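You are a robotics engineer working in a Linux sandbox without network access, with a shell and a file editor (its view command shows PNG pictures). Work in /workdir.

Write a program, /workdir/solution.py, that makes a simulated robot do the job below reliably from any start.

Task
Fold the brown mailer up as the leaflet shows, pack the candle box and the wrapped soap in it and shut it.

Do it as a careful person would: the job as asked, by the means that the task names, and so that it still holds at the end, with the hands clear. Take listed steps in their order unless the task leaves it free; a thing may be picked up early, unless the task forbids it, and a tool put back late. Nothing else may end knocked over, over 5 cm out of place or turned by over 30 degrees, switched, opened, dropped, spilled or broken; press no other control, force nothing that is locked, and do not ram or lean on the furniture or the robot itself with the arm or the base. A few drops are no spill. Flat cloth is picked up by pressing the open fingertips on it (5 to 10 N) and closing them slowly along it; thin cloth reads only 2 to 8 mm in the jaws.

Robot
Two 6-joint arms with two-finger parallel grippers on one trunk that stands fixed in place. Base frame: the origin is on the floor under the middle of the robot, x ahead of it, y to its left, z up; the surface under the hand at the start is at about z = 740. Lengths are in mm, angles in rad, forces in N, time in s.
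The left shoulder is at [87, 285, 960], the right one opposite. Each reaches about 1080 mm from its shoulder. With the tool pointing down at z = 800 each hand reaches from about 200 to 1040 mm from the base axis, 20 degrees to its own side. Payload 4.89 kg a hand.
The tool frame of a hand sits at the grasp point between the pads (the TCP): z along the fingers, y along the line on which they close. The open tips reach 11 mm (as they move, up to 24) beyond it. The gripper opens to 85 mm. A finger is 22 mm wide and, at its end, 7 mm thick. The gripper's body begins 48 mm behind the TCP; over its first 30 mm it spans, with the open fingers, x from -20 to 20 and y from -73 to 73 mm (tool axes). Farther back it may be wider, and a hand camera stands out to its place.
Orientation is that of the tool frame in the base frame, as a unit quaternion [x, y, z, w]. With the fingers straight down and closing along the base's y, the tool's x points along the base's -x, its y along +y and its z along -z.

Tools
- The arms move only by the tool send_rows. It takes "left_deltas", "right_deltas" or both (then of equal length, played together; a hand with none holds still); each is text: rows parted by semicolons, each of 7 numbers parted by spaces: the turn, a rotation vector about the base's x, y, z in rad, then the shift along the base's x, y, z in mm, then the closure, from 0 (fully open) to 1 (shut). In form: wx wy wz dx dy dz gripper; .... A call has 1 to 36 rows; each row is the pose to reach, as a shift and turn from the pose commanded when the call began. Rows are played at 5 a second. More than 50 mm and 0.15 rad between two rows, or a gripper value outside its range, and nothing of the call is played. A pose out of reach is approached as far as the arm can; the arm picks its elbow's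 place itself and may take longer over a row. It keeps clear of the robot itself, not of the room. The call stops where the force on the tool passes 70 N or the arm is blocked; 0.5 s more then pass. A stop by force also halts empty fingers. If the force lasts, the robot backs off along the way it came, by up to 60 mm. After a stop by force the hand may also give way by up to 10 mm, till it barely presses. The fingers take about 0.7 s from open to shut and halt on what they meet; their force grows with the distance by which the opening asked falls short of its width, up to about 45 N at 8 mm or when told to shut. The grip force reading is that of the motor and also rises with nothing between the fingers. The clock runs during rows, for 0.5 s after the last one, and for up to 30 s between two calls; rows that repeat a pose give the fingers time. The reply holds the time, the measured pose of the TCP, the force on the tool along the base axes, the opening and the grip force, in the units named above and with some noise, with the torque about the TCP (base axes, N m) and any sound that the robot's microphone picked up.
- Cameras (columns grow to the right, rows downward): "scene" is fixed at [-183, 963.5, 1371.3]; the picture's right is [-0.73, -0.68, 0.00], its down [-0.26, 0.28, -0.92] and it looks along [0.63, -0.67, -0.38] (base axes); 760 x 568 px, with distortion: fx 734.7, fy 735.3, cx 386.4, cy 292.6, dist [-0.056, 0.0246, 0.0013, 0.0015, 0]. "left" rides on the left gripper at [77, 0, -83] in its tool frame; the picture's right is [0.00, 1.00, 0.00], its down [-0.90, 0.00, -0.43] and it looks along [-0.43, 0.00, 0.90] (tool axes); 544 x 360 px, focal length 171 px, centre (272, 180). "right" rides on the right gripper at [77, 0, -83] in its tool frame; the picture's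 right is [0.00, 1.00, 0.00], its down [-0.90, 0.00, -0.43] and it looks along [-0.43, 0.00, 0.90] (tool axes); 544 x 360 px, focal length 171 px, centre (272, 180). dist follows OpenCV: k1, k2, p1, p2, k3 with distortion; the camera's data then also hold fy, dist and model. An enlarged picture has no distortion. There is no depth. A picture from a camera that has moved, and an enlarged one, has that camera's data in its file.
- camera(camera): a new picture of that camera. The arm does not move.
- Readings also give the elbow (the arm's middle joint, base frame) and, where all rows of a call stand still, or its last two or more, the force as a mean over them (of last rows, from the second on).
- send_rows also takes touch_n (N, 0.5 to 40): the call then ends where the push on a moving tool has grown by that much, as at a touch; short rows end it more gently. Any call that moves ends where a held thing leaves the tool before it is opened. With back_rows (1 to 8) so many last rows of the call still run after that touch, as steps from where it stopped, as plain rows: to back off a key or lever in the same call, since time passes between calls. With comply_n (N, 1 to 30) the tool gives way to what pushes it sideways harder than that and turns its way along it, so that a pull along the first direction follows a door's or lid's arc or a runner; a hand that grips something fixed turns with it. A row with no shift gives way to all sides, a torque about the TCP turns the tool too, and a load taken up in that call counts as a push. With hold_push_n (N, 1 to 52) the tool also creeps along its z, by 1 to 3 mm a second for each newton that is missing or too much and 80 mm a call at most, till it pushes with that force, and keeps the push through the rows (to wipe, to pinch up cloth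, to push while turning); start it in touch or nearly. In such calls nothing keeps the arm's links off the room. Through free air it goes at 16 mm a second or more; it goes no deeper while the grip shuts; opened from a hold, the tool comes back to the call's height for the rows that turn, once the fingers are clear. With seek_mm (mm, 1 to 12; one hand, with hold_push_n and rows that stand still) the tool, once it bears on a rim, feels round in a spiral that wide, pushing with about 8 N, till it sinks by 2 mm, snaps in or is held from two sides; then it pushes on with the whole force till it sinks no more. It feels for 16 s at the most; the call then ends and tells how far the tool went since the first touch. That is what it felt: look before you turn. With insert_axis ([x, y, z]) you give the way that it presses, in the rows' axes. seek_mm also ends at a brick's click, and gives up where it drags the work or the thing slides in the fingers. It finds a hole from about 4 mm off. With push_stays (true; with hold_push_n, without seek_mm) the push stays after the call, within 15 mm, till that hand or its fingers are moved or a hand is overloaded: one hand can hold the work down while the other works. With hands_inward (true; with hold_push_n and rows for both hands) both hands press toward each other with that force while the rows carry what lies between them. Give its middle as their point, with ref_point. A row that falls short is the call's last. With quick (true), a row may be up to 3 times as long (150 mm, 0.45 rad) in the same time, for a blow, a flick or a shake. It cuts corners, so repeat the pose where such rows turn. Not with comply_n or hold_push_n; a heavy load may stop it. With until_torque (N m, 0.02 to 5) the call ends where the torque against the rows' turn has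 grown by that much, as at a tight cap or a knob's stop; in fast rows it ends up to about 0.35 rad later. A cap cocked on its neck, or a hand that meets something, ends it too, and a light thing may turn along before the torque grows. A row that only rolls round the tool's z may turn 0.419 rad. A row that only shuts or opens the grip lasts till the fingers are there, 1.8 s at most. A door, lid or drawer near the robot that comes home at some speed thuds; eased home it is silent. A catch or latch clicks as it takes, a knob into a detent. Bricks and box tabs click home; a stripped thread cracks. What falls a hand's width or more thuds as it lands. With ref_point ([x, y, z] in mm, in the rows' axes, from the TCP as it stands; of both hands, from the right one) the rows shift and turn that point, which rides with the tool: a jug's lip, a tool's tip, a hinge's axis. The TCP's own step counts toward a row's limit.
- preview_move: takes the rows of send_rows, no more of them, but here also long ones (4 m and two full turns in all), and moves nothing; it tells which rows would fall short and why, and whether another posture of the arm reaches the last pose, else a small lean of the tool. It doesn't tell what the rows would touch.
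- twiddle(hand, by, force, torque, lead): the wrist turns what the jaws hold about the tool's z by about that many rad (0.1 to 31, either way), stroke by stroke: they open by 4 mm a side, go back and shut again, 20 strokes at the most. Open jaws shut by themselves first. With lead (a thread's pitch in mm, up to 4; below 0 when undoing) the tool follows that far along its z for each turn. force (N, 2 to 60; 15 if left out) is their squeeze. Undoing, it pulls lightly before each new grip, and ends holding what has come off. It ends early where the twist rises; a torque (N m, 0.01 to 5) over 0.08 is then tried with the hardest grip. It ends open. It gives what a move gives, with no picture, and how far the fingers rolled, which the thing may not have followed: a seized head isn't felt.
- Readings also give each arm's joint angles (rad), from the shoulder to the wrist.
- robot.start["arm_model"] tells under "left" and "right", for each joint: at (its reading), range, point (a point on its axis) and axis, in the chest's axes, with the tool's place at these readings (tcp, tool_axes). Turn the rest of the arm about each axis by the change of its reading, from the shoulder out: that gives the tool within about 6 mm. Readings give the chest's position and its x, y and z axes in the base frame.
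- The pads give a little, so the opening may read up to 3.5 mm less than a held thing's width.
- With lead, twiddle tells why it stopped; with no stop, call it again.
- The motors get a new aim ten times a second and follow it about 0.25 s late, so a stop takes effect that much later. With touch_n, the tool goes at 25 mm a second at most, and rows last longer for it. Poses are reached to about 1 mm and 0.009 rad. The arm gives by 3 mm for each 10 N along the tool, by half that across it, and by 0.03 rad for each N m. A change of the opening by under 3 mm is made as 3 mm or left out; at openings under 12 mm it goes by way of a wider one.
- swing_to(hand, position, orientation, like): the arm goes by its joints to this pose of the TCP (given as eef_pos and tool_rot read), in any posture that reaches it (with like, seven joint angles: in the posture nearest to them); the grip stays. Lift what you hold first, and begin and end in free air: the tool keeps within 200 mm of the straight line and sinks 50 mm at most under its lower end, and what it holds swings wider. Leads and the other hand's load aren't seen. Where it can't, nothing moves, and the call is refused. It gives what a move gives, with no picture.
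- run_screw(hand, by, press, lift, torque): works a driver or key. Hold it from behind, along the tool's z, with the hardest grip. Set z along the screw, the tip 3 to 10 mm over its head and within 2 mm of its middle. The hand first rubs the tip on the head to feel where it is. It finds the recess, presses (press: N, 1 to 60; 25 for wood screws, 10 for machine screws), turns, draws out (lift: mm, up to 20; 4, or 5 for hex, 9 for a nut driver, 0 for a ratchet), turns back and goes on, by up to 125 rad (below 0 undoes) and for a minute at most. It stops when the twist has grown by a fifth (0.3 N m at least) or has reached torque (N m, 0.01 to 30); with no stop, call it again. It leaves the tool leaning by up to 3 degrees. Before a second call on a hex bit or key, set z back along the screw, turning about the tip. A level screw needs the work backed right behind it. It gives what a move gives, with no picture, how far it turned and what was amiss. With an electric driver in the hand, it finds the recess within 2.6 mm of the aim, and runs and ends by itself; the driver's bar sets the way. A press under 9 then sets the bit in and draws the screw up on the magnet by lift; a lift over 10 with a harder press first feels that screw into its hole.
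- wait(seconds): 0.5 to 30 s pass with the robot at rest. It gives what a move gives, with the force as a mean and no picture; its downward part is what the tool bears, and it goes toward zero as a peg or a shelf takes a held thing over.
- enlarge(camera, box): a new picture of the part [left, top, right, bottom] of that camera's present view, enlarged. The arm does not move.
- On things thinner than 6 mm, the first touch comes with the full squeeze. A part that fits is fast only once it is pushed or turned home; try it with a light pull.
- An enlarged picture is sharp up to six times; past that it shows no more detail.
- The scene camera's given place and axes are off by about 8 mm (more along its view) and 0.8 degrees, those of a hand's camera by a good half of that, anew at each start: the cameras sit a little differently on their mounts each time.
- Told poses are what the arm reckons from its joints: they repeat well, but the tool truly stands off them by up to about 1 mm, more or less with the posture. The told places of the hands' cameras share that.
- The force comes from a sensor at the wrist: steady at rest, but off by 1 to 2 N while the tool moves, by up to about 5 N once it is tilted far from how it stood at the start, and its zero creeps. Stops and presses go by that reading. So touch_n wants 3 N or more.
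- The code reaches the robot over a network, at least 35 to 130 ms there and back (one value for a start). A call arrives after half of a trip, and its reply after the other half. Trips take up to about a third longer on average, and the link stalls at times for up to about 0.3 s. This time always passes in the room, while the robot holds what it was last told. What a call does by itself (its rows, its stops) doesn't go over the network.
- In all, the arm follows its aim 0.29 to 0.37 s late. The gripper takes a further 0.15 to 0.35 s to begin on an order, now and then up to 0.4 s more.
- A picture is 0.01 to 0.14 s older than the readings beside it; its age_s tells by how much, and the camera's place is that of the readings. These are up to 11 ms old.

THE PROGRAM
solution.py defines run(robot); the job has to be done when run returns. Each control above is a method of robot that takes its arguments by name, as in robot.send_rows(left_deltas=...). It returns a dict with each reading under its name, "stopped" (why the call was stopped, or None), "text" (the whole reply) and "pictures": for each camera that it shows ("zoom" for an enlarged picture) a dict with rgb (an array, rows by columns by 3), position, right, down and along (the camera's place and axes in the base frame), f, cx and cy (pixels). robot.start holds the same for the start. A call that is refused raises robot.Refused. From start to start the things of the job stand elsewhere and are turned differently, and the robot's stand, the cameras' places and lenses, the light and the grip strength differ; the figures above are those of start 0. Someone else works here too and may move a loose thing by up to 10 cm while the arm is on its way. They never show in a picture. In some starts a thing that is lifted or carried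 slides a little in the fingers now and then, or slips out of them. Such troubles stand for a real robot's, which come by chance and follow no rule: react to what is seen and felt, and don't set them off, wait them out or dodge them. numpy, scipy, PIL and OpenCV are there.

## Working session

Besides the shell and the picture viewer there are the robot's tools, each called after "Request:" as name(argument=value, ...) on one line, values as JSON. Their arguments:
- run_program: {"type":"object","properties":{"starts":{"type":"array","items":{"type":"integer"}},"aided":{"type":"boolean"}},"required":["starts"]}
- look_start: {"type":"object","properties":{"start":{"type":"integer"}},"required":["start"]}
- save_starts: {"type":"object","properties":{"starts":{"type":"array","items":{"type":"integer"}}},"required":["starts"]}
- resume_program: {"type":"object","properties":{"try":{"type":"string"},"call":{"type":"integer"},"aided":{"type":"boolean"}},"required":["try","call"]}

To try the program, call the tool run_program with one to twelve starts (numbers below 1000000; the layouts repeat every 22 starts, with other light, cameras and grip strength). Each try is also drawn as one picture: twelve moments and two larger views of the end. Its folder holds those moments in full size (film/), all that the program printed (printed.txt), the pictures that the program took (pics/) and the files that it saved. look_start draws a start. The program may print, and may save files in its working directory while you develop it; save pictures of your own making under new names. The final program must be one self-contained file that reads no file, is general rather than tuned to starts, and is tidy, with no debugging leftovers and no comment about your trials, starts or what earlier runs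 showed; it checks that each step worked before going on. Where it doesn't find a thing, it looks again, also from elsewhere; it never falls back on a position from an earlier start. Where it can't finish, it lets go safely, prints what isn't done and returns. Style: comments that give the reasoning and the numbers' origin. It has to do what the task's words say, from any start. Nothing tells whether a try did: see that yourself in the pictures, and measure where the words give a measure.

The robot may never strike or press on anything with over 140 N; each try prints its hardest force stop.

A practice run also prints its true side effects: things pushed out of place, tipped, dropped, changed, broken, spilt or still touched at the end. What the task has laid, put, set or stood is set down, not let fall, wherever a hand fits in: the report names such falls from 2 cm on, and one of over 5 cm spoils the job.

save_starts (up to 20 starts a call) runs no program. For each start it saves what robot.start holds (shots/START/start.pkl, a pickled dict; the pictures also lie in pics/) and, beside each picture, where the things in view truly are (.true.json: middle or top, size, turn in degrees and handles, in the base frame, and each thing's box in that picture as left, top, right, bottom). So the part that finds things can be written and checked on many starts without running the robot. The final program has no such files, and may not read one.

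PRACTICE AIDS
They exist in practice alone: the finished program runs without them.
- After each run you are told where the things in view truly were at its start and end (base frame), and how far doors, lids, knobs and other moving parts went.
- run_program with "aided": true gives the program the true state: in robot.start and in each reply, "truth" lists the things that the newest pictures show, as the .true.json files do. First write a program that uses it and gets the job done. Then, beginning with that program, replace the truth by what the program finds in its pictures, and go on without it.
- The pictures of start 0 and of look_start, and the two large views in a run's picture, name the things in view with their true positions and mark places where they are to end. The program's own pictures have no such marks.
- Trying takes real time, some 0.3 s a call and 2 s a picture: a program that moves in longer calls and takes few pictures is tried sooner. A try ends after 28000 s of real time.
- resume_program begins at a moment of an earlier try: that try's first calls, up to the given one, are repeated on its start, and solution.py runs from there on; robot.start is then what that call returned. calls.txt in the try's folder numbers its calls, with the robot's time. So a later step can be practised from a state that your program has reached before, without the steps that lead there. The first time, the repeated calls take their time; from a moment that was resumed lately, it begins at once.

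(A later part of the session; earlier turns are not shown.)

```bash
cd /workdir; sed -n 860,1302p final.py
```

```text
    align(job)
    hold_down(job, 1, press_pose(1, 62, 15, 50, 30, 0, 0))
    rot = aim(-1, 35, -90, 0)
    under = [tips_at([-45, y, z], rot, 85, -UP) for y, z in ((-150, 60), (-145, 0), (-130, -12), (-118, -11))]
    job.go({-1: under})
    job.go({-1: [tips_at(spot('front', {'front': a}, -45, -124, 0) + 12 * rot[:, 2], rot, 85, -UP)
                 for a in (5, 10, 20, 30, 40, 50)]}, step=8)
    # The lower pad stays on the card while the fingers shut.
    job.go({-1: [pinch_front(55, w, 36 + w * 11 / 85, w / 2 - 1.5) for w in (85, 70, 55, 40, 25, 12)]
            + [pinch_front(55, 0)]}, step=8, hold=4)
    check_pinch(job, -1)
    let_up(job, 1)  # the pinch holds the blank now, and the wall needs the room
    job.go({1: [standby(1)]})
    # Any farther, and the wall's ears would be bent back on the side strips.
    job.go({-1: [pinch_front(a, 0) for a in np.linspace(55, 146, 12)]}, step=8, hold=2)
    job.go({-1: [pinch_front(a, 0) for a in np.linspace(146, 80, 8)]}, step=8)
    let_go(job, -1)


def under_tuck(angle, width=85):
    """The right hand's lower finger under the tuck flap's corner, with the back wall at this angle.

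    `off` allows for the finger's slant and for the lid's sag under the load.
    """
    x = np.interp(angle, (7, 40), (68, 58))
    off = np.interp(angle, (7, 40, 60, 90, 112), (18, 26, 21, 11, 12))
    return tips_at(spot('lid', {'back': angle}, x, 267, -off), aim(1, 52, 0, -90), width, -UP)


def on_back(angle, y=112):
    """Shut right fingers on the outside of the lid (y = 267) or, lower down, of the back wall (y = 112)."""
    rot = aim(1, np.interp(y, (112, 267), (40, 50)), np.interp(y, (112, 190, 267), (25, 25, 5)), 180)
    point = spot('lid', {'back': angle}, np.interp(y, (112, 267), (30, 60)), y, 0)
    return rod_at(point, outward('back', {'back': angle}), rot)


def raise_lid(job):
    """Get a finger under the lid's end and break the back wall's crease with that long lever; it rests near 45."""
    grip_front(job, -1)
    grip = job.at(-1)
    start = under_tuck(6.8)
    # Tipped by 10 degrees about its left end, the blank lifts the tuck flap's right corner by 55.
    job.go({-1: [grip.moved(rot=turn((0, -1, 0), 10), about=(-241, 0, 0))],
            1: [start.moved((70, 15, 100)), start.moved((55, 15, 0))]}, step=30)
    job.go({1: [start.moved((25, 0, 0)), start]}, step=15)
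    job.go({-1: [grip]}, step=8)
    let_go(job, -1)
    hold_down(job, -1, press_pose(-1, 50, -18, 70, 0))
    job.go({1: [under_tuck(a) for a in np.linspace(8, 98, 12)]}, step=20, hold=1)
    job.go({1: [under_tuck(a) for a in np.linspace(98, 42, 6)]}, step=20)
    let_up(job, -1)


def fold_back(job):
    """Bend the back wall over the base, held by the left strip's end where the lid passes clear of the hand."""
    angle = job.angles.get('back', 0)
    if angle < 25:
        raise_lid(job)
        angle = 42
    else:
        job.go({1: [under_tuck(angle).moved((80, 0, 0)), under_tuck(angle)]}, step=30)
    hold_down(job, -1, press_pose(-1, 205, 0, 85, 25, 0, 0))
    job.go({1: [under_tuck(a) for a in np.linspace(angle, 105, 8)] + [under_tuck(108, 0)]}, step=20, hold=1)
    job.go({1: [on_back(112, 267)]}, step=20)
    # From here on the lid's own crease would give first, so the fingers slide down onto the wall. It lags them by
    # about 13 degrees and so ends where the front wall did.
    job.go({1: [on_back(a, y) for a, y in np.linspace((112, 267), (122, 112), 4)]}, step=12, hold=1)
    job.go({1: [on_back(a) for a in np.linspace(122, 158, 7)]}, step=5, hold=3)
    job.go({1: [on_back(a) for a in np.linspace(158, 115, 5)]
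            + [on_back(115).moved((40, 70, 10)), on_back(115).moved((190, 70, 100))]}, step=20)
    let_up(job, -1)
    # These creases are no longer quite flat: from now on they are fitted too.
    job.angles.update({'lid': 0, **{('back ear', s): -6 for s in HAND}, **{('front ear', s): -4 for s in HAND}})


# ---- Ears (picture 3) ------------------------------------------------------------------------------------------------

# Angle of an ear, and the lean and azimuth at which the hand stays behind it and clear of the walls and the lid.
EAR_AIMS = {'back': ((0, 45, 25), (45, 45, 0), (90, 40, -20), (130, 30, -45), (165, 22, -70)),
            'front': ((0, 40, -30), (45, 40, -20), (90, 40, 0), (130, 30, 20), (165, 20, 50))}


def on_ear(side, wall, angle, gap=0):
    """Shut fingers on an ear's outside, low and near its end. The push swings the ear's wall along a little."""
    panel, way = (wall + ' ear', side), 1 if wall == 'back' else -1
    angles = {wall: np.interp(angle, (-30, 0, 90, 150), (80, 88, 86, 70)), panel: angle}
    keys = np.array(EAR_AIMS[wall])
    lean, toward = (np.interp(angle, keys[:, 0], keys[:, k]) for k in (1, 2))
    point = spot(panel, angles, side * 147, way * 82, -gap)
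    return rod_at(point, outward(panel, angles), aim(side, lean, toward, -90))


def fold_ears(job, side):
    """Push both ears of a side round until they nearly lie on their walls; they spring back to about square."""
    centre(job)
    hold_down(job, -side, press_pose(-side, 45, -8, 60, 0))
    for wall in ('back', 'front'):
        start, end = on_ear(side, wall, -25, 10), on_ear(side, wall, 65).backed(110)
        job.go({side: [start.backed(30).moved(UP * 80), start.backed(30), start]})
        job.go({side: [on_ear(side, wall, a) for a in np.linspace(-25, 165, 16)]}, step=10, hold=1)
        job.go({side: [on_ear(side, wall, a) for a in np.linspace(165, 65, 7)] + [end]}, step=20)
    let_up(job, -side)


# ---- Double side walls (pictures 4 and 5) ----------------------------------------------------------------------------

# Stations for on_side. CREASE stands the outer wall up against the ears, then pushes close above its top, so that
# the lower of the two creases there takes first. ROLL takes the inner wall over the ears and down inside them.
CREASE = ((55, 0, 0, 46, 35), (70, 0, 0, 35, 35), (88, 0, 0, 16, 33), (90, 20, 4, 16, 28), (90, 45, 6, 16, 18),
          (90, 66, 8, 16, 10))
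ROLL = ((48, 35, 0, 42, 40), (62, 55, 0, 42, 38), (75, 65, 0, 42, 35), (85, 78, 4, 40, 30), (86, 88, 10, 38, 20),
        (87, 90, 24, 37, 10), (88, 90, 40, 38, 3), (89, 90, 55, 42, 0), (90, 90, 70, 49, 0))


def on_side(side, outer, top, inner, radius, lean, finger, gap=0):
    """The outer (+1) or inner (-1) finger on a strip with these three angles, `radius` from its last crease.

    While the inner finger rolls the strip, the other keeps 7 outside the outer wall: there it stops the wall from
    swinging back, and does not rub on it.
    """
    angles = {('outer', side): outer, ('top', side): top, ('inner', side): inner}
    point = spot(('inner', side), angles, side * (178 + radius), -8, -gap)
    width = 75 if finger > 0 else 65 if outer < 80 else (117 - side * point[0]) / np.cos(np.radians(lean))
    return finger_at(point, outward(('inner', side), angles), aim(side, lean, 0, -90), width, [finger * side, 0, 0])


def push_ears_in(job, side):
    """An ear that stands splayed out would lie under the rising outer wall and block it."""
    def pose(x, z):
        return tips_at([side * x, 0, z], aim(side, 12, -65, 0), 26)

    job.go({side: [pose(165, 110), pose(165, 30)]})
    job.go({side: [pose(110, 30), pose(110, 30), pose(130, 30), pose(150, 110)]}, step=15)


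def crease_side(job, side):
    """The other hand tips the mailer until the strip's end is 34 up; a finger goes under it and breaks its creases."""
    grip = job.at(-side)
    rot = aim(side, 35, 0, -90)
    lifted = [tips_at(spot(('inner', side), {('outer', side): a}, side * 238.5, -8, 0) + 12 * rot[:, 2], rot, 85, -UP)
              for a in np.linspace(7, 50, 7)]
    pivot = 241 if side == 1 else 110  # the far end: a strip that is still flat, or the finished wall
    tilt = np.degrees(34 / (238 + pivot))
    job.go({-side: [grip.moved(rot=turn((0, -side, 0), tilt), about=(-side * pivot, 0, 0))],
            side: [lifted[0].moved((side * 30, 0, 100)), lifted[0].moved((side * 30, 0, 0))]}, step=30)
    job.go({side: lifted[:1]}, step=10)
    job.go({-side: [grip]}, step=6)
    job.go({side: lifted}, step=12)
    job.go({side: [on_side(side, *k, 1) for k in CREASE]}, step=5, hold=2)
    job.go({side: [on_side(side, *k, 1) for k in ((90, 35, 0, 16, 20), (70, 35, 0, 25, 30), (45, 35, 0, 35, 35))]
            + [on_side(side, 45, 35, 0, 35, 35, 1, 30)]}, step=10)


def on_ears(side, angle, gap=0):
    """One fingertip on the upper edge of each ear of a side, with their walls at this angle."""
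    x, y, z = spot(('back ear', side), {'back': angle, ('back ear', side): 82}, side * 152, 111)
    return tips_at([x, 0, z + gap], aim(side, 0, 0, 0), 2 * y - 7)


def press_ears(job, side):
    """Leave the front wall and press both ears down, which draws the front and the back wall upright."""
    job.go({side: [job.at(side).moved(width=40)]}, hold=3)
    job.go({side: [job.at(side).backed(70), on_ears(side, 62, 40), on_ears(side, 62, 6)]})
    job.go({side: [on_ears(side, a, -1) for a in np.linspace(62, 91, 24)] + [on_ears(side, 91, -3)]}, step=3, hold=2)
    if job.push(side) < 3:
        raise Trouble('the fingers have missed the ears')


def raise_side(job, side):
    if job.angles.get(('inner', side), 0) < 35:
        start = on_side(side, *ROLL[0], -1, 20)
        job.go({side: [start.moved((0, 0, 30)), start] + [on_side(side, *k, -1) for k in ROLL[:4]]}, step=8)
    else:  # a strip that is curled already is stood up by its outer wall
        job.go({side: [tips_at([side * x, -8, z], aim(side, 35, 0, -90), 55, -UP)
                       for x, z in ((175, 100), (175, 45), (115, 45))]}, step=8)


def astride_wall(side, width):
    return tips_at([side * 104.9, -8, 20], aim(side, 0, 0, -90), width)


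def squeeze(job, side, pose):
    """Press the double wall flat, which brings its tabs over their slots. Three layers of card read 9 to 10."""
    job.go({side: [pose(13), pose(0)]}, step=1.5, hold=4)
    if not 6 < job.read(side, 'grip_width') < 16:
        raise Trouble('the double wall is not between the fingers')


def roll_side(job, side):
    """Roll the strip over the ears and squeeze it.

    Until the first side (the right) is shut, the long walls lean out and lift their ears into the strip's way, so
    the other hand holds them upright. It eases off as the strip comes down, which would jam on walls that lean in.
    """
    if side == 1:
        press_ears(job, -side)
    raise_side(job, side)
    if side == 1:
        job.go({-side: [on_ears(-side, 91, 3)]}, hold=1)
    job.go({side: [on_side(side, *k, -1) for k in ROLL[4:]]}, step=5, hold=1)
    job.go({side: [astride_wall(side, 30).moved((-side * 8, 0, 0))]}, step=3)
    squeeze(job, side, partial(astride_wall, side))
    if side == 1:
        let_up(job, -side, 40)
        grip_front(job, -side)


def palm_on(side, x, height, width):
    """Fingers astride the wall and leaning along it, with the palm's edge, 50 behind the TCP, at this height."""
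    rot = aim(side, 38, -90, -90)
    return Pose([side * x, -17, height] - rot @ [11, 0, -50], rot, width)


def latch(job, side):
    """Push the tabs home with the palm on the wall's top: the pads alone would slide before the tabs give.

    The hand swings out by 12 degrees so that its inner finger keeps the tabs over their slots. The push rises in
    stages, by the arm's give of 0.42 for each N, and stays under the 70 N at which the arm stops itself.
    """
    def swung(height, angle):
        return palm_on(side, 105, height, 24).moved(rot=turn((0, -side, 0), angle), about=(side * 105, -17, height))

    job.go({side: [astride_wall(side, 24)]}, hold=3)
    job.go({side: [swung(71, 0)]}, step=6)
    squeeze(job, side, partial(palm_on, side, 104.9, 71))
    job.go({side: [swung(71, 0)]}, hold=3)
    job.go({side: [swung(64, 0)] + [swung(64, a) for a in np.linspace(2, 12, 6)]}, step=2, hold=1)
    for force in (35, 48, 56, 62, 64, 64):
        with suppress(Trouble):  # the jolt of the tabs snapping in may stop the arm; the click tells
            job.go({side: [job.at(side).moved(-UP * 0.42 * (force - job.push(side)))]}, step=2, hold=8)
        if job.clicked and force > 35:  # the tabs click part way in, and 48 N seat them
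            break
    job.go({side: [swung(72, 0)]}, step=6)
    job.go({side: [palm_on(side, 105, 72, 40).backed(80)]})
    if not job.clicked:
        raise Trouble('the tabs have not clicked home')


def fold_side(job, side):
    """Make one double wall, going on from the state in which the strip was last seen."""
    centre(job)
    grip_front(job, -side)
    job.clicked = False
    outer = job.angles.get(('outer', side), 0)
    if outer < 25:
        push_ears_in(job, side)
        crease_side(job, side)
    if outer < 80:
        roll_side(job, side)
    else:
        job.go({side: [astride_wall(side, 50).moved(UP * 90), astride_wall(side, 50)]}, step=15)
        squeeze(job, side, partial(astride_wall, side))
    latch(job, side)
    let_go(job, -side)
    # The wall now holds its ears, and with them the long walls, square.
    job.angles.update({'front': 89.5, 'back': 89.5, ('front ear', side): 89.5, ('back ear', side): 89.5})


# ---- Wings, tuck flap and lid (pictures 6 and 7) ---------------------------------------------------------------------

WING_AIMS = ((0, 40, 40), (45, 45, 20), (90, 48, -10), (130, 42, -45), (165, 32, -75))  # as EAR_AIMS


def on_wing(side, angle, gap=0):
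    """Shut fingers on a wing's outside, near its end. The push rocks the lid forward, then back."""
    panel = ('wing', side)
    angles = {'back': 90, 'lid': np.interp(angle, (0, 20, 90, 165), (0, 8, 0, -9)), panel: angle}
    keys = np.array(WING_AIMS)
    lean, toward = (np.interp(angle, keys[:, 0], keys[:, k]) for k in (1, 2))
    return rod_at(spot(panel, angles, side * 137, 180, -gap), outward(panel, angles), aim(side, lean, toward, -90))


def fold_wing(job, side):
    """Lay the wing right onto the lid, so that it springs back no farther than square and passes inside the wall."""
    centre(job)
    hold_rim(job, -side)
    start, end = on_wing(side, -5, 12), on_wing(side, 65).backed(80)
    job.go({side: [start.moved((side * 70, 20, 70)), start.moved((side * 10, 15, 10)), start]})
    job.go({side: [on_wing(side, a) for a in np.linspace(-5, 168, 15)]}, step=10, hold=2)
    job.go({side: [on_wing(side, a) for a in np.linspace(165, 65, 7)] + [end]}, step=20)
    leave_rim(job, -side)


def pinch_tuck(lid, tuck, width=0):
    """Right fingers over the tuck flap's end, with their tips 17 from its crease."""
    angles = {'back': 90, 'lid': lid, 'tuck': tuck}
    rot, _ = folded('tuck', angles)
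    return tips_at(spot('tuck', angles, 20, 244.1 + 17), axes(-rot[:, 1], [1, 0, 0]), width)


def crease_tuck(job):
    """Break the flap's crease, then the lid's, so that both are soft when the lid is shut.

    The keys are (lid, flap). The lid leans back while the flap is bent, which gives the wrist room; the last key is
    where both come to rest.
    """
    hold_rim(job, -1)
    keys = ((job.angles['lid'], job.angles.get('tuck', 0)), (-14, 30), (-14, 94), (56, 10), (28, 40))
    start, end = pinch_tuck(*keys[0], 50), pinch_tuck(*keys[-1], 40)
    job.go({1: [start.backed(55).moved((120, -20, 0)), start.backed(55), start]})
    job.go({1: [pinch_tuck(*keys[0])]}, hold=5)
    check_pinch(job, 1)
    for a, b in zip(keys, keys[1:]):
        job.go({1: [pinch_tuck(*k) for k in np.linspace(a, b, 9)]}, hold=1)
    job.go({1: [end]}, hold=3)
    job.go({1: [end.backed(60), end.backed(60).moved((150, 0, 0))]})
    leave_rim(job, -1)


def astride_flap(lid, tuck, radius, width, past):
    """One fingertip on the lid; the other pad on the flap, `radius` from its crease and `past` behind the tip."""
    angles = {'back': 90, 'lid': lid, 'tuck': tuck}
    rot, shift = folded('lid', angles)
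    point = spot('tuck', angles, 15, 244.1 + radius, 0)
    slope = np.arcsin((point - shift) @ rot[:, 2] / np.hypot(width, past)) + np.arctan(past / width)
    chord = np.cos(slope) * rot[:, 1] + np.sin(slope) * rot[:, 2]
    along = np.cross([1, 0, 0], chord)
    return tips_at(point + past * along, axes(along, [1, 0, 0]), width, chord)


def on_lid(angle, radius):
    """The right hand's far finger on the lid; the near one hangs in front of the mailer."""
    angles = {'back': 90, 'lid': angle}
    return finger_at(spot('lid', angles, 15, 124.3 + radius, 0), outward('lid', angles), aim(1, 0, 0, 0), 54, [0, 1, 0])


def shut(job):
    """Curl the flap under the lid, steer it in behind the front wall and press the lid home.

    The front pad hooks the flap's end (54 from its crease), since a push on its face would only swing the lid back.
    At 122 degrees the end passes inside the front wall, which it reaches with the lid at 64.
    """
    hold_rim(job, -1)
    lid, tuck = job.angles['lid'], job.angles['tuck']
    if lid < 64:
        low = min(lid + 10, 55)
        curl = ((lid, tuck, 61, 85, 13), (lid + 3, tuck + 4, 54, 85, 13), (low, 100, 54, 85, 10),
                (low, 112, 46, 70, 0), (low, 122, 33, 54, 0))
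        enter = ((62, 122, 32, 54, 0), (67, 117, 31, 54, 0), (72, 111, 27, 54, 0), (76, 106, 22, 54, 0))
        start = astride_flap(*curl[0])
        job.go({1: [start.moved((120, -30, 70)), start.moved((0, -10, 50)), start.backed(15)]})
        job.go({1: [start] + [astride_flap(*k) for a, b in zip(curl, curl[1:]) for k in np.linspace(a, b, 5)[1:]]},
               step=6, hold=1)
        job.go({1: [astride_flap(*k) for k in np.linspace(curl[-1], enter[0], 4)]}, step=6, hold=1)
        job.go({1: [astride_flap(*k) for k in enter[1:]]}, step=5, hold=1)
    else:
        job.go({1: [on_lid(lid, 85).moved(UP * 80)]})
    job.go({1: [on_lid(77, 85), on_lid(84, 103)]}, step=5)
    job.go({1: [on_lid(91, 103)]}, step=2, hold=3)  # by position: nothing under the lid stops it when it is level
    job.go({1: [on_lid(91, 103).moved(UP * 70)]}, step=10)
    leave_rim(job, -1)


# ---- The whole job ---------------------------------------------------------------------------------------------------

class Step(NamedTuple):
    words: str
    action: Callable
    creases: dict = {}  # angles at which the creases that it works should come to rest
    least: dict = {}  # angles that the pictures must show for the next step to work
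    by_feel: bool = True  # whether the pictures alone are no proof, so that the action's own checks must pass too


def ears_step(side):
    ears = [('back ear', side), ('front ear', side)]
    return Step(f'fold the {HAND[side]} ears', partial(fold_ears, side=side),
                dict.fromkeys(ears, 85), dict.fromkeys(ears, 65))


def side_step(side):
    return Step(f'roll and latch the {HAND[side]} wall', partial(fold_side, side=side),
                {('outer', side): 89.6, ('top', side): 93.7, ('inner', side): 85.7}, {('outer', side): 80})


def wing_step(side):
    return Step(f'fold the {HAND[side]} wing', partial(fold_wing, side=side),
                {('wing', side): 90}, {('wing', side): 75}, False)


STEPS = [
    Step('slide the blank to the edge', align),
    Step('calibrate the cameras', calibrate),
    Step('fold the front wall', fold_front, {'front': 76}, {'front': 60}, False),
    Step('fold the back wall', fold_back, {'back': 74}, {'back': 58}, False),
    ears_step(1), ears_step(-1),
    side_step(1), side_step(-1),
    *(Step(f'pack the {name}', partial(pack, name=name)) for name in GOODS),
    wing_step(-1), wing_step(1),
    Step('crease the tuck flap', crease_tuck, {'lid': 27, 'tuck': 40}, {'tuck': 22}, False),
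    Step('shut the lid', shut, {'lid': 90, 'tuck': 90}, {'lid': 82}, False),
]


def retreat(job):
    """Let go safely: a good that is still held goes back where it lay, then each low hand opens and draws out."""
    load, job.load, job.holder = job.load, None, None
    if load and job.holds(*load[:2]):
        side, name, grip = load
        with suppress(Trouble):
            job.go({side: [job.at(side).moved(UP * max(0, 100 - job.height(side)))]}, step=20)
            job.go({side: [grip.moved(UP * 90), grip.moved(UP * 10)]}, step=20, place=job.goods[name])
            set_down(job, side, grip, job.goods[name])
    for side in HAND:
        if job.height(side) < 205:  # below standby
            for back, up in ((0, 0), (70, 0), (0, 60)):
                with suppress(Trouble):
                    pose = job.at(side).backed(back, max(job.told[side].width, 40))
                    job.go({side: [pose.moved(UP * up)]}, step=15, hold=2)
    if load:
        job.goods[load[1]] = seek_good(job, load[1])


def carry_out(job, step):
    """Do a step, look at what came of it, and try again from the state that is seen until it is right."""
    for _ in range(TRIES):
        smooth = True
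        try:
            step.action(job)
        except Trouble as trouble:
            print(f'Trying to {step.words}: {trouble}.')
            smooth = False
            retreat(job)
        look(job, step.creases)
        if not all(job.angles[hinge] > angle for hinge, angle in step.least.items()):
            print(f'Trying to {step.words}: the fold has not taken.')
        elif smooth or not step.by_feel:
            return
    raise Trouble(f'{TRIES} tries to {step.words} have failed')


def run(robot):
    job, to_do = Job(robot), list(STEPS)
    try:
        survey(job)
        while to_do:
            carry_out(job, to_do[0])
            to_do.pop(0)
    except Trouble as trouble:
        with suppress(Trouble):
            retreat(job)
        print(f'Stopped, since {trouble}. Not done: {", ".join(step.words for step in to_do)}.')
    else:
        print('The mailer is folded, packed and shut.')
```

```bash
cd /workdir; sed -n '/STEP 12/,$p' runs/064_start2210/log.txt | cut -c1-220; echo; sed -n '/STEP 13/,$p' runs/064_start2202/log.txt | cut -c1-220
```

```text
STEP 12 crease the tuck flap from call 256 t=691
  hold_rim:7 #257 l[-114 -18 70] F[0 -0 1] w60 g0 (-0) d[1 -1 1] 
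  bear_down:2 #258 l[-112 -17 64] F[0 -4 32] w62 g11 (-1) d[1 -1 1] 
  crease_tuck:9 #259 r[20 65 201] F[-0 0 0] w50 g0 (32) d[1 -1 1] 
  crease_tuck:10 #260 r[20 65 201] F[0 -0 1] w3 g38 (32) d[1 -1 1] 
  crease_tuck:13 #261 r[20 84 198] F[0 -4 3] w3 g38 (31) d[1 -1 1] T=26 L=-7 B=86
  crease_tuck:13 #262 r[20 72 184] F[-1 -6 3] w3 g37 (31) d[1 0 1] T=91
  crease_tuck:13 #263 r[21 -55 140] F[1 -6 7] w3 g38 (31) d[1 -1 1] T=12 L=54 B=91
  crease_tuck:13 #264 r[21 -12 177] F[0 -5 3] w3 g37 (31) d[1 -1 1] T=40 L=28
  crease_tuck:14 #265 r[20 -11 176] F[-3 -4 1] w40 g0 (32) d[1 -1 1] L=26
  crease_tuck:15 #266 r[170 -67 199] F[-2 -3 1] w40 g0 (32) d[1 -1 1] 
      >> stopped in row 3 (left hand): the held thing left the tool; the commanded pose is now the measured one
  leave_rim:1 #268 l[-111 -17 83] F[0 -0 1] w60 g0 (1) d[2 -2 1] 
  leave_rim:2 #269 l[-133 -17 150] F[0 -1 0] w60 g0 (1) d[2 -2 1] 
  look:7 #270 r[289 -31 209] F[-1 0 -0] w85 g0 | l[-290 -30 210] F[1 0 1] w83 g0 d[2 -2 1] 
  LOOK look 675.6 -0.4 -90.1 err 1.6 -0.4 -0.1 L=24/25 T=42/40 Rw=93/93 Lw=88/91 Lo=90/90 Lt=101/94 Li=89/86 Ro=94/90 Rt=85/94 Ri=85/86 Lbe=90/90 Lfe=90/90 Rbe=90/90 Rfe=90/90 B=91/90 F=89/90
STEP 13 shut the lid from call 272 t=733
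  hold_rim:7 #273 l[-113 -18 71] F[-1 0 1] w60 g0 (-0) d[1 -2 0] 
  bear_down:2 #274 l[-111 -17 64] F[-2 -4 33] w63 g12 (0) d[2 -1 0] 
  shut:14 #275 r[15 -6 180] F[-1 2 0] w85 g0 (33) d[2 -1 0] 
  shut:15 #276 r[18 13 133] F[8 11 16] w60 g23 (30) d[3 -12 -4] T=119 L=6
  shut:17 #277 r[14 -18 93] F[-3 -1 6] w56 g4 (31) d[3 -12 -4] T=130 L=49
  shut:18 #278 r[15 -27 79] F[-2 8 5] w57 g8 (31) d[4 -14 -5] L=63 T=128
      >> stopped in row 4 (left hand): the held thing left the tool; the commanded pose is now the measured one
      * candle box [648.0, -4.0, 752.0] -> [636.0, -5.0, 752.0] -105.0 tilt 0
  shut:21 #280 r[17 -59 87] F[7 16 16] w61 g28 (30) d[7 -36 -15] T=121
  shut:22 #281 r[16 -61 81] F[9 4 31] w62 g43 (30) d[7 -36 -15] L=67 T=119
      >> stopped in row 8 (right hand): the held thing left the tool; the commanded pose is now the measured one
  shut:23 #282 r[14 -68 130] F[-0 1 1] w53 g1 (2) d[11 -44 -13] T=86 L=42
TROUBLE Trying to shut the lid: the holding hand has lost the card.
  retreat:14 #283 r[14 -68 130] F[-1 1 1] w53 g1 (2) d[14 -44 -11] 
  retreat:14 #284 r[15 -67 200] F[-1 -1 0] w53 g0 (1) d[14 -44 -11] T=75 L=38
  retreat:14 #285 r[15 -67 260] F[-1 0 1] w53 g0 (1) d[14 -44 -11] 
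  retreat:14 #286 l[-111 -17 63] F[-0 -1 1] w60 g0 (1) d[15 -44 -11] 
  retreat:14 #287 l[-133 -17 129] F[-0 0 0] w60 g0 (1) d[15 -44 -11] 
  retreat:14 #288 l[-133 -18 190] F[0 -0 0] w60 g0 (1) d[15 -44 -11] 
  look:7 #289 r[290 -30 210] F[-1 0 -0] w85 g0 | l[-290 -30 210] F[0 -0 0] w85 g0 d[15 -44 -11] 
  LOOK look 633.3 -12.4 -101.5 err 1.3 2.6 -0.5 L=40/38 T=75/75 Rw=93/93 Lw=88/91 Lo=91/90 Lt=100/93 Li=88/86 Ro=92/90 Rt=86/94 Ri=85/86 Lbe=89/90 Lfe=90/90 Rbe=90/90 Rfe=90/90 B=91/91 F=90/90
TROUBLE Trying to shut the lid: the fold has not taken.
  hold_rim:7 #292 l[-113 -18 70] F[-0 -0 1] w60 g0 (-0) d[3 -1 0] 
  bear_down:2 #293 l[-112 -17 63] F[-0 -5 32] w63 g11 (0) d[3 -1 0] 
  shut:14 #294 r[15 -29 137] F[-1 -0 1] w85 g0 (32) d[3 -1 0] 
  shut:15 #295 r[16 -8 107] F[-3 3 -0] w54 g5 (32) d[3 -3 -1] T=125 L=43
  shut:17 #296 r[16 -16 92] F[1 2 4] w54 g4 (32) d[3 -3 -1] L=55
      >> stopped in row 6 (right hand): the held thing left the tool; the commanded pose is now the measured one
  shut:18 #298 r[16 -28 78] F[2 2 5] w54 g6 (32) d[3 -3 -1] T=114 L=70
  shut:21 #299 r[15 -67 76] F[-1 2 2] w53 g1 (32) d[3 -3 -1] T=96 L=82
  shut:22 #300 r[15 -68 64] F[1 -0 2] w53 g0 (32) d[3 -3 -1] T=90 L=90
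  shut:23 #301 r[15 -68 133] F[-1 1 0] w53 g0 (32) d[3 -3 -1] 
      >> stopped in row 3 (left hand): the held thing left the tool; the commanded pose is now the measured one
  leave_rim:1 #303 l[-112 -17 82] F[0 -0 0] w60 g0 (0) d[3 -3 -1] 
  leave_rim:2 #304 l[-133 -17 149] F[-0 -0 1] w60 g0 (0) d[3 -3 -1] 
  look:7 #305 r[289 -29 209] F[-0 1 0] w85 g0 | l[-290 -30 210] F[1 -0 1] w85 g0 d[3 -3 -1] 
  LOOK look 631.1 -13.2 -102.2 err 1.1 1.8 -0.2 L=90/90 T=90/90 Rw=93/93 Lw=88/91 Lo=92/90 Lt=100/93 Li=88/86 Ro=93/90 Rt=86/93 Ri=85/86 Lbe=89/90 Lfe=90/90 Rbe=90/90 Rfe=90/90 B=92/91 F=90/89

STEP 13 shut the lid from call 262 t=703
  hold_rim:7 #263 l[-113 -18 69] F[-1 -0 1] w60 g0 (-1) d[0 -0 1] 
  bear_down:2 #264 l[-111 -17 63] F[-1 -4 33] w62 g11 (-1) d[1 -0 1] 
  shut:14 #265 r[15 -8 181] F[0 0 -1] w85 g0 (32) d[1 -0 -0] 
  shut:15 #266 r[16 16 135] F[4 19 15] w67 g38 (32) d[1 -5 -1] T=108 L=5
      >> stopped in row 8 (right hand): the held thing left the tool; the commanded pose is now the measured one
  shut:17 #268 r[14 -17 94] F[-1 -2 6] w56 g4 (31) d[2 -7 -2] T=128 L=51
  shut:18 #269 r[15 -26 79] F[-2 7 3] w57 g8 (31) d[3 -8 -3] L=66 T=125
      >> stopped in row 6 (right hand): the held thing left the tool; the commanded pose is now the measured one
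  shut:21 #271 r[15 -68 77] F[-0 2 1] w54 g1 (31) d[4 -10 -4] T=97 L=81
  shut:22 #272 r[15 -69 65] F[-0 -0 2] w54 g1 (31) d[4 -10 -4] T=90 L=89
  shut:23 #273 r[15 -68 134] F[1 -0 -1] w54 g0 (31) d[4 -10 -4] 
      >> stopped in row 3 (left hand): the held thing left the tool; the commanded pose is now the measured one
  leave_rim:1 #275 l[-111 -18 83] F[-0 -0 0] w60 g0 (-1) d[4 -10 -4] 
  leave_rim:2 #276 l[-132 -18 150] F[-0 -1 0] w60 g0 (-2) d[4 -10 -4] 
  look:7 #277 r[290 -30 210] F[-0 -1 -1] w85 g0 | l[-290 -30 210] F[-1 -0 0] w85 g0 d[4 -10 -4] 
  LOOK look 613.2 -6.0 -96.1 err 0.2 0.0 -0.1 L=90/89 T=90/90 Rw=92/93 Lw=92/94 Lo=91/90 Lt=102/94 Li=85/86 Ro=92/90 Rt=103/94 Ri=85/86 Lbe=90/90 Lfe=90/90 Rbe=90/90 Rfe=90/90 B=92/91 F=89/89
```

```bash
cd /workdir; cat mk.sh; cat dev/hooks.py; cat dev/m.py; cat tmp/sheet.py; cat tmp/ed.py
```

```text
cd /workdir; cat final.py dev/hooks.py dev/m.py > solution.py; python3 -c "import solution" && rm -f log.txt


import sys, os, pickle, json, time
np.set_printoptions(precision=0, suppress=True, linewidth=220)
LOG = open('log.txt', 'w')
def log(*a): LOG.write(' '.join(map(str, a)) + '\n'); LOG.flush()
NAMES = {'front wall': 'front', 'back wall': 'back', 'lid': 'lid', 'tuck flap': 'tuck'}
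for _s, _h in HAND.items():
    for _a, _b in (('front ear',) * 2, ('back ear',) * 2, ('outer wall', 'outer'), ('wall top', 'top'), ('inner wall', 'inner'), ('lid wing', 'wing')): NAMES[f'{_h} {_a}'] = (_b, _s)
def ab(n): return n[0].upper() if isinstance(n, str) else 'RL'[n[1] < 0] + ''.join(w[0] for w in n[0].split()).lower()


class Spy:
    Refused = property(lambda self: self.r.Refused)
    def __init__(self, robot):
        self.r, self.start, self.n, self.T, self.A, self.fresh, self.pics = robot, robot.start, 0, {}, {}, {}, []
        self.note(robot.start)
    def note(self, o):
        self.fresh = {}
        for t in o.get('truth') or []:
            n = t['name'].replace('brown mailer ', '').replace('wrapped ', '')
            if n in NAMES: self.A[NAMES[n]] = self.fresh[NAMES[n]] = t['now']
            elif 'centre' in t:
                if n in self.T and np.linalg.norm(np.subtract(t['centre'], self.T[n]['centre'])) > 12 and n != 'brown mailer': log('      *', n, self.T[n]['centre'], '->', t['centre'], t['yaw'], 'tilt', t['tilt'])
                self.T[n] = t
    def place(self, n='brown mailer'):
        t = self.T.get(n); return None if t is None else np.array([*t['centre'][:2], t['yaw']])
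    def __getattr__(self, k):
        def call(**kw):
            self.n += 1; o = getattr(self.r, k)(**kw); self.note(o)
            if k == 'camera': self.pics.append(o['pictures'][kw['camera']])
            if k == 'send_rows':
                for l in o['text'].split('\n'):
                    if not l.startswith(('time', 'left_', 'right_', 'chest', 'stops so far', 'left joints', 'right joints')): log('      >>', l[:170])
            return o
        return call


_go, _view = Job.go, Job.view
def go(self, paths, *a, **k):
    f = sys._getframe(1); r = self.robot
    try: return _go(self, paths, *a, **k)
    finally:
        pl = self.place if k.get('place') is None or not np.any(k['place']) else k['place']; R = turn(UP, -pl[2])
        st = ' | '.join('%s%s F%s w%.0f g%.0f' % (HAND[s][0], R @ (self.measured(s).tip() - [pl[0], pl[1], TABLE]), R @ self.read(s, 'ft_force'), self.read(s, 'grip_width'), self.read(s, 'gripper_force')) for s in paths)
        d = '' if r.place() is None or self.place is None else 'd%s' % np.r_[(turn(UP, -self.place[2]) @ np.r_[(r.place() - self.place)[:2], 0])[:2], wrapped(r.place()[2] - self.place[2])]
        log('  %s:%d #%d' % (f.f_code.co_name[:11], f.f_lineno - f.f_code.co_firstlineno, r.n), re.sub(r'\[ +', '[', re.sub(r'\.(?=[ \]])', '', re.sub(' +', ' ', ' '.join([st, *['(%.0f)' % self.push(s) for s in HAND if s not in paths], d])))), ' '.join('%s=%.0f' % (ab(n), v) for n, v in r.fresh.items() if abs(v) > 1.5 and abs(v - r.shown.get(n, 0)) > 1.5))
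        r.shown.update({n: v for n, v in r.fresh.items() if abs(v - r.shown.get(n, 0)) > 1.5})
Job.go = go
RECORD = []
def spied(fn):
    @__import__("functools").wraps(fn)
    def call(job, *a, **k):
        r = job.robot; n = len(r.pics); before = (None if job.place is None else np.array(job.place), dict(job.angles))
        try: return fn(job, *a, **k)
        finally:
            RECORD.append(dict(fn=fn.__name__, args=a, before=before, pics=r.pics[n:], mounts={s: m.copy() for s, m in job.mounts.items()}, true=r.place(), A=dict(r.A), T=dict(r.T), n=r.n))
            pickle.dump(RECORD, open('looks.pkl', 'wb'))
            e = '' if r.place() is None else 'err %.1f %.1f %.1f' % (*(job.place - r.place())[:2], wrapped(job.place[2] - r.place()[2]))
            log('  LOOK', fn.__name__, '%.1f %.1f %.1f' % tuple(job.place), e, ' '.join('%s=%.0f' % (ab(h), v) + ('/%.0f' % r.A[h] if h in r.A else '') for h, v in job.angles.items()), *(['edge', job.edge, *(' '.join('%.1f' % v for v in m) + ';' for m in job.mounts.values())] if fn.__name__ != 'look' else []))
    return call
look, survey, calibrate = map(spied, (look, survey, calibrate))
STEPS[1] = STEPS[1]._replace(action=calibrate)
_print = print
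def print(*a, **k):
    _print(*a, **k)
    if not k: log('TROUBLE', *a)


def dev_run(robot, resume=None, last=99, first=None, patch=None):
    spy = Spy(robot); spy.shown = {}; job = Job(spy); states = {}
    if resume:
        if '*' in resume[0]:
            import glob
            def far(d):
                try: st = pickle.load(open(d + '/states.pkl', 'rb'))[resume[1]][1]
                except Exception: return 1e9
                t = float(re.search(r'STEP %d .* t=(\d+)' % resume[1], open(d + '/log.txt').read())[1])
                return np.linalg.norm(standby(1).moved((*st['place'][:2], TABLE), turn(UP, -90)).point - robot.start['right_eef_pos']) + abs(t - robot.start['time']) / 5
            resume = (os.path.basename(min(glob.glob('/workdir/runs/' + resume[0]), key=far)), resume[1]); log('RESUME', resume)
        states = pickle.load(open('/workdir/runs/%s/states.pkl' % resume[0], 'rb')); first = resume[1] if first is None else first
        spy.n, state = states[resume[1]]; job.__dict__.update(state)
        if patch: patch(job)
    else: survey(job)
    for k in range(first or 0, min(last + 1, len(STEPS))):
        step = STEPS[k]
        states[k] = (spy.n, pickle.loads(pickle.dumps({n: v for n, v in job.__dict__.items() if n in ('mounts', 'place', 'angles', 'goods', 'edge', 'seen')}))); pickle.dump(states, open('states.pkl', 'wb'))
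        log('STEP', k, step.words, 'from call', spy.n, 't=%.0f' % job.reading['time'] if 'time' in job.reading else '')
        try: carry_out(job, step)
        except Trouble as t:
            print('GIVE UP', step.words, t); return


def run(robot):
    dev_run(robot)
import cv2,numpy as np,glob,sys,os
# usage: sheet.py [run] [pattern] [cols] [width] [from] [to]
a=sys.argv[1:]
run=a[0] if a and a[0]!='-' else sorted(glob.glob('runs/*'),key=lambda s:int(s[5:].split('_')[0]))[-1]
if not run.startswith('runs'): run=glob.glob('runs/%03d_*'%int(run))[0]
pat=a[1] if len(a)>1 else 'zoom'
cols=int(a[2]) if len(a)>2 else 3
W=int(a[3]) if len(a)>3 else 500
f=sorted(glob.glob(run+'/film/*.png')) if pat=='film' else sorted(glob.glob(run+'/pics/*%s*.png'%pat))
if len(a)>4: f=f[int(a[4]):int(a[5]) if len(a)>5 else None]
ims=[]
H=None
for x in f:
    i=cv2.imread(x); H=H or int(W*i.shape[0]/i.shape[1]); i=cv2.resize(i,(W,H),interpolation=cv2.INTER_AREA); cv2.putText(i,os.path.basename(x)[:-4],(4,16),0,.55,(0,0,255),2); ims.append(i)
while len(ims)%cols: ims.append(ims[0]*0)
cv2.imwrite('tmp/a.png',np.vstack([np.hstack(ims[k:k+cols]) for k in range(0,len(ims),cols)])); print(run,len(f))
import re
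def sub(f,a,b,n=1):
    s=open(f).read(); assert s.count(a)>=1,(f,a); open(f,'w').write(s.replace(a,b) if n==0 else s.replace(a,b,n))
def fn(f,name,new):
    s=open(f).read()
    m=re.search(r'^def %s\([^\n]*\n(?:(?:[ \t][^\n]*)?\n)*'%name,s,re.M); assert m,name
    open(f,'w').write(s[:m.start()]+(new.strip('\n')+'\n\n\n' if new else '')+s[m.end():])
L='dev/looks.py'; S='dev/stages.py'; B='dev/bot.py'; H='dev/hooks.py'; M='dev/model.py'; V='dev/sight.py'
```

```bash
cd /workdir; ls runs | tail -20; ls runs/063_start2210 runs/063_start2210/film; for r in runs/0[56]*_start*; do if [ -f $r/log.txt ]; then grep -H 'shut:15\|shut:1[0-9] ' $r/log.txt | head -3 | cut -c1-150; fi; done | tail -80
```

```text
062_start12
062_start16
062_start18
062_start20
062_start21
062_start7
063_start2200
063_start2201
063_start2202
063_start2203
063_start2204
063_start2205
063_start2206
063_start2207
063_start2208
063_start2209
063_start2210
064_start2202
064_start2206
064_start2210
runs/063_start2210:
calls.txt
film
film.png
pics
printed.txt
solution.py

runs/063_start2210/film:
00_0s.png
01_29s.png
02_70s.png
03_93s.png
04_124s.png
05_180s.png
06_226s.png
07_314s.png
08_442s.png
09_550s.png
10_764s.png
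11_816s.png
runs/054_start1/log.txt:  shut:12 #309 r[14 -67 77] F[1 3 3] w54 g1 (31) d[1 0 0] T=96 L=82
runs/054_start1/log.txt:  shut:13 #310 r[14 -68 65] F[0 2 3] w54 g1 (31) d[1 0 0] T=90 L=89
runs/054_start1/log.txt:  shut:14 #311 r[14 -69 134] F[1 1 0] w54 g0 (31) d[1 0 0] B=91
runs/054_start4/log.txt:  shut:12 #276 r[15 -68 77] F[-1 1 2] w54 g1 (31) d[1 -1 -0] T=96 L=82
runs/054_start4/log.txt:  shut:13 #277 r[15 -69 65] F[-0 1 4] w54 g1 (31) d[1 -1 -0] T=90 L=89
runs/054_start4/log.txt:  shut:14 #278 r[15 -69 134] F[-0 -0 1] w54 g0 (31) d[1 -1 -0] B=91
runs/054_start9/log.txt:  shut:12 #338 r[15 -68 77] F[-1 1 2] w54 g1 (32) d[0 -1 -0] T=97 L=82
runs/054_start9/log.txt:  shut:13 #339 r[15 -70 65] F[-1 1 2] w54 g2 (31) d[0 -1 -0] T=91 L=89
runs/054_start9/log.txt:  shut:14 #340 r[15 -69 134] F[-1 -0 0] w54 g0 (31) d[0 -1 -0] B=91
runs/057_start10/log.txt:  shut:12 #285 r[14 -68 77] F[0 1 1] w54 g1 (31) d[1 -0 -0] L=82
runs/057_start10/log.txt:  shut:13 #286 r[15 -67 68] F[0 0 8] w54 g2 (31) d[1 -0 -0] T=33 L=87
runs/057_start10/log.txt:  shut:14 #287 r[14 -69 134] F[1 -1 0] w54 g0 (31) d[1 -0 -0] L=54
runs/057_start11/log.txt:  shut:12 #271 r[15 -67 77] F[-1 2 2] w54 g1 (31) d[0 -1 0] T=97 L=82
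runs/057_start11/log.txt:  shut:13 #272 r[15 -68 65] F[1 1 3] w54 g0 (31) d[0 -1 0] T=91 L=89
runs/057_start11/log.txt:  shut:14 #273 r[15 -68 134] F[-0 0 -0] w54 g0 (31) d[0 -1 0] B=91
runs/057_start2/log.txt:  shut:12 #275 r[16 -67 77] F[0 2 2] w54 g0 (31) d[0 -2 0] T=96 L=82
runs/057_start2/log.txt:  shut:13 #276 r[16 -69 65] F[0 1 3] w54 g1 (31) d[0 -2 0] T=90 L=90
runs/057_start2/log.txt:  shut:14 #277 r[16 -69 134] F[1 -0 0] w54 g0 (31) d[0 -2 0] B=91
runs/057_start5/log.txt:  shut:12 #261 r[15 -67 77] F[1 3 2] w54 g1 (32) d[1 -0 -0] T=96 L=82
runs/057_start5/log.txt:  shut:13 #262 r[16 -68 65] F[-0 1 2] w54 g0 (32) d[1 -0 -0] T=90 L=90
runs/057_start5/log.txt:  shut:14 #263 r[15 -69 134] F[0 1 -0] w54 g0 (32) d[1 -0 -0] B=91
runs/057_start6/log.txt:  shut:12 #272 r[15 -67 77] F[0 3 2] w56 g1 (32) d[-0 0 0] T=97 L=82
runs/057_start6/log.txt:  shut:13 #273 r[15 -68 65] F[2 1 2] w55 g0 (32) d[-0 0 0] T=90 L=89
runs/057_start6/log.txt:  shut:14 #274 r[15 -68 134] F[1 1 -1] w55 g0 (32) d[-0 0 0] B=91
runs/057_start8/log.txt:  shut:12 #271 r[16 -68 77] F[1 1 2] w54 g0 (31) d[1 -1 0] L=82
runs/057_start8/log.txt:  shut:13 #272 r[15 -67 68] F[1 1 9] w55 g2 (32) d[1 -1 0] T=32 L=87
runs/057_start8/log.txt:  shut:14 #273 r[16 -68 134] F[0 -0 0] w54 g0 (32) d[1 -1 0] L=55
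runs/058_start10/log.txt:  shut:10 #283 r[14 -17 93] F[-0 1 4] w55 g4 (31) d[1 -2 -1] L=56
runs/058_start10/log.txt:  shut:11 #285 r[14 -30 78] F[-2 -4 5] w55 g4 (31) d[2 -2 -1] T=109 L=72 Rfe=90
runs/058_start10/log.txt:  shut:14 #286 r[15 -67 76] F[-0 1 2] w54 g1 (31) d[2 -2 -1] T=96 L=82
runs/059_start10/log.txt:  shut:10 #287 r[15 -17 92] F[2 -1 2] w54 g4 (32) d[-0 2 0] L=60
runs/059_start10/log.txt:  shut:11 #288 r[15 -29 77] F[-1 -1 3] w54 g4 (32) d[-0 2 0] T=102 L=74
runs/059_start10/log.txt:  shut:14 #289 r[15 -68 77] F[1 1 1] w54 g1 (32) d[-0 2 0] T=96 L=83
runs/061_start13/log.txt:  shut:10 #260 r[15 -17 94] F[-3 -0 4] w54 g4 (32) d[2 -10 -4] L=50 T=132
runs/061_start13/log.txt:  shut:11 #262 r[16 -27 80] F[1 6 8] w56 g9 (31) d[3 -12 -5] L=64 T=128
runs/061_start13/log.txt:  shut:14 #264 r[15 -63 83] F[6 7 14] w58 g18 (2) d[5 -37 -6] L=69 T=114
runs/061_start14/log.txt:  shut:10 #303 r[15 -17 93] F[0 2 4] w55 g5 (32) d[2 -1 0] L=56
runs/061_start14/log.txt:  shut:11 #304 r[15 -28 79] F[1 6 3] w56 g7 (32) d[2 -2 -1] T=111 L=70
runs/061_start14/log.txt:  shut:14 #306 r[15 -67 78] F[1 1 2] w54 g1 (32) d[2 -2 -1] T=97 L=82
runs/061_start15/log.txt:  shut:10 #269 r[15 -17 92] F[-2 2 4] w54 g4 (31) d[1 -2 -1] L=56
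runs/061_start15/log.txt:  shut:11 #271 r[15 -29 79] F[2 -3 7] w54 g4 (31) d[1 -2 -1] T=112 L=70
runs/061_start15/log.txt:  shut:14 #272 r[15 -67 77] F[0 2 2] w53 g1 (31) d[1 -2 -1] T=96 L=82
runs/061_start17/log.txt:  shut:10 #280 r[15 -16 93] F[-1 3 5] w54 g5 (33) d[-0 -1 -1] L=56
runs/061_start17/log.txt:  shut:11 #282 r[15 -29 79] F[-1 0 6] w54 g4 (32) d[1 -1 -1] T=111 L=71
runs/061_start17/log.txt:  shut:14 #283 r[15 -67 77] F[-1 3 3] w53 g1 (32) d[1 -1 -1] T=96 L=82
runs/061_start19/log.txt:  shut:10 #261 r[15 -17 93] F[-2 1 3] w55 g5 (32) d[1 -5 -2] T=125 L=55
runs/061_start19/log.txt:  shut:11 #262 r[15 -28 79] F[0 6 4] w56 g8 (31) d[2 -6 -3] T=120 L=69
runs/061_start19/log.txt:  shut:14 #264 r[15 -67 77] F[-0 2 1] w54 g1 (30) d[3 -7 -3] T=96 L=82
runs/062_start12/log.txt:  shut:10 #271 r[14 -17 92] F[-1 2 4] w54 g5 (32) d[1 -3 -1] L=56
runs/062_start12/log.txt:  shut:11 #273 r[14 -29 79] F[-2 -2 6] w54 g4 (32) d[1 -3 -1] T=113 L=71
runs/062_start12/log.txt:  shut:14 #274 r[15 -67 76] F[0 1 2] w53 g1 (32) d[1 -3 -1] T=96 L=83
runs/062_start16/log.txt:  shut:10 #267 r[16 -17 92] F[0 1 4] w54 g6 (31) d[1 -0 -0] L=57
runs/062_start16/log.txt:  shut:11 #268 r[16 -28 79] F[1 2 4] w54 g6 (31) d[1 -0 -0] T=111 L=70
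runs/062_start16/log.txt:  shut:14 #270 r[15 -68 77] F[-1 1 2] w53 g1 (31) d[1 -0 -0] T=97 L=82
runs/062_start18/log.txt:  shut:10 #287 r[15 -16 92] F[-0 2 3] w55 g4 (32) d[1 -2 -1] T=124 L=55
runs/062_start18/log.txt:  shut:11 #289 r[15 -29 78] F[-0 -4 5] w55 g3 (32) d[1 -2 -1] T=112 L=71
runs/062_start18/log.txt:  shut:14 #290 r[15 -66 76] F[0 1 1] w54 g1 (32) d[1 -2 -1] T=96 L=82
runs/062_start20/log.txt:  shut:10 #277 r[14 -17 93] F[-5 -0 6] w55 g4 (31) d[2 -5 -2] T=126 L=54
runs/062_start20/log.txt:  shut:11 #279 r[15 -28 79] F[-0 0 6] w55 g6 (31) d[2 -5 -2] T=118 L=68
runs/062_start20/log.txt:  shut:14 #280 r[14 -67 77] F[-1 2 2] w54 g1 (31) d[2 -5 -2] T=97 L=82
runs/062_start21/log.txt:  shut:10 #263 r[15 -17 92] F[0 2 5] w54 g5 (32) d[1 -2 -0] L=57
runs/062_start21/log.txt:  shut:11 #264 r[15 -28 78] F[1 5 4] w54 g7 (32) d[1 -2 -0] T=112 L=71
runs/062_start21/log.txt:  shut:14 #265 r[15 -67 77] F[0 2 2] w53 g0 (32) d[1 -2 -0] T=97 L=82
runs/062_start7/log.txt:  shut:10 #270 r[15 -16 93] F[1 0 5] w54 g4 (31) d[2 -3 -0] L=56
runs/062_start7/log.txt:  shut:11 #271 r[15 -27 79] F[1 5 4] w55 g7 (31) d[2 -3 -0] T=116 L=70
runs/062_start7/log.txt:  shut:14 #272 r[15 -68 76] F[0 1 1] w53 g0 (32) d[2 -3 -0] T=96 L=82
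runs/064_start2202/log.txt:  shut:14 #265 r[15 -8 181] F[0 0 -1] w85 g0 (32) d[1 -0 -0] 
runs/064_start2202/log.txt:  shut:15 #266 r[16 16 135] F[4 19 15] w67 g38 (32) d[1 -5 -1] T=108 L=5
runs/064_start2202/log.txt:  shut:17 #268 r[14 -17 94] F[-1 -2 6] w56 g4 (31) d[2 -7 -2] T=128 L=51
runs/064_start2206/log.txt:  shut:14 #275 r[16 -7 181] F[-1 -1 1] w85 g0 (31) d[2 -1 0] 
runs/064_start2206/log.txt:  shut:15 #276 r[16 4 124] F[-0 1 1] w52 g5 (32) d[2 -3 -1] T=125 L=30 B=91
runs/064_start2206/log.txt:  shut:17 #277 r[15 -17 92] F[0 2 4] w52 g5 (31) d[2 -3 -1] L=57
runs/064_start2210/log.txt:  shut:14 #275 r[15 -6 180] F[-1 2 0] w85 g0 (33) d[2 -1 0] 
runs/064_start2210/log.txt:  shut:15 #276 r[18 13 133] F[8 11 16] w60 g23 (30) d[3 -12 -4] T=119 L=6
runs/064_start2210/log.txt:  shut:17 #277 r[14 -18 93] F[-3 -1 6] w56 g4 (31) d[3 -12 -4] T=130 L=49
```

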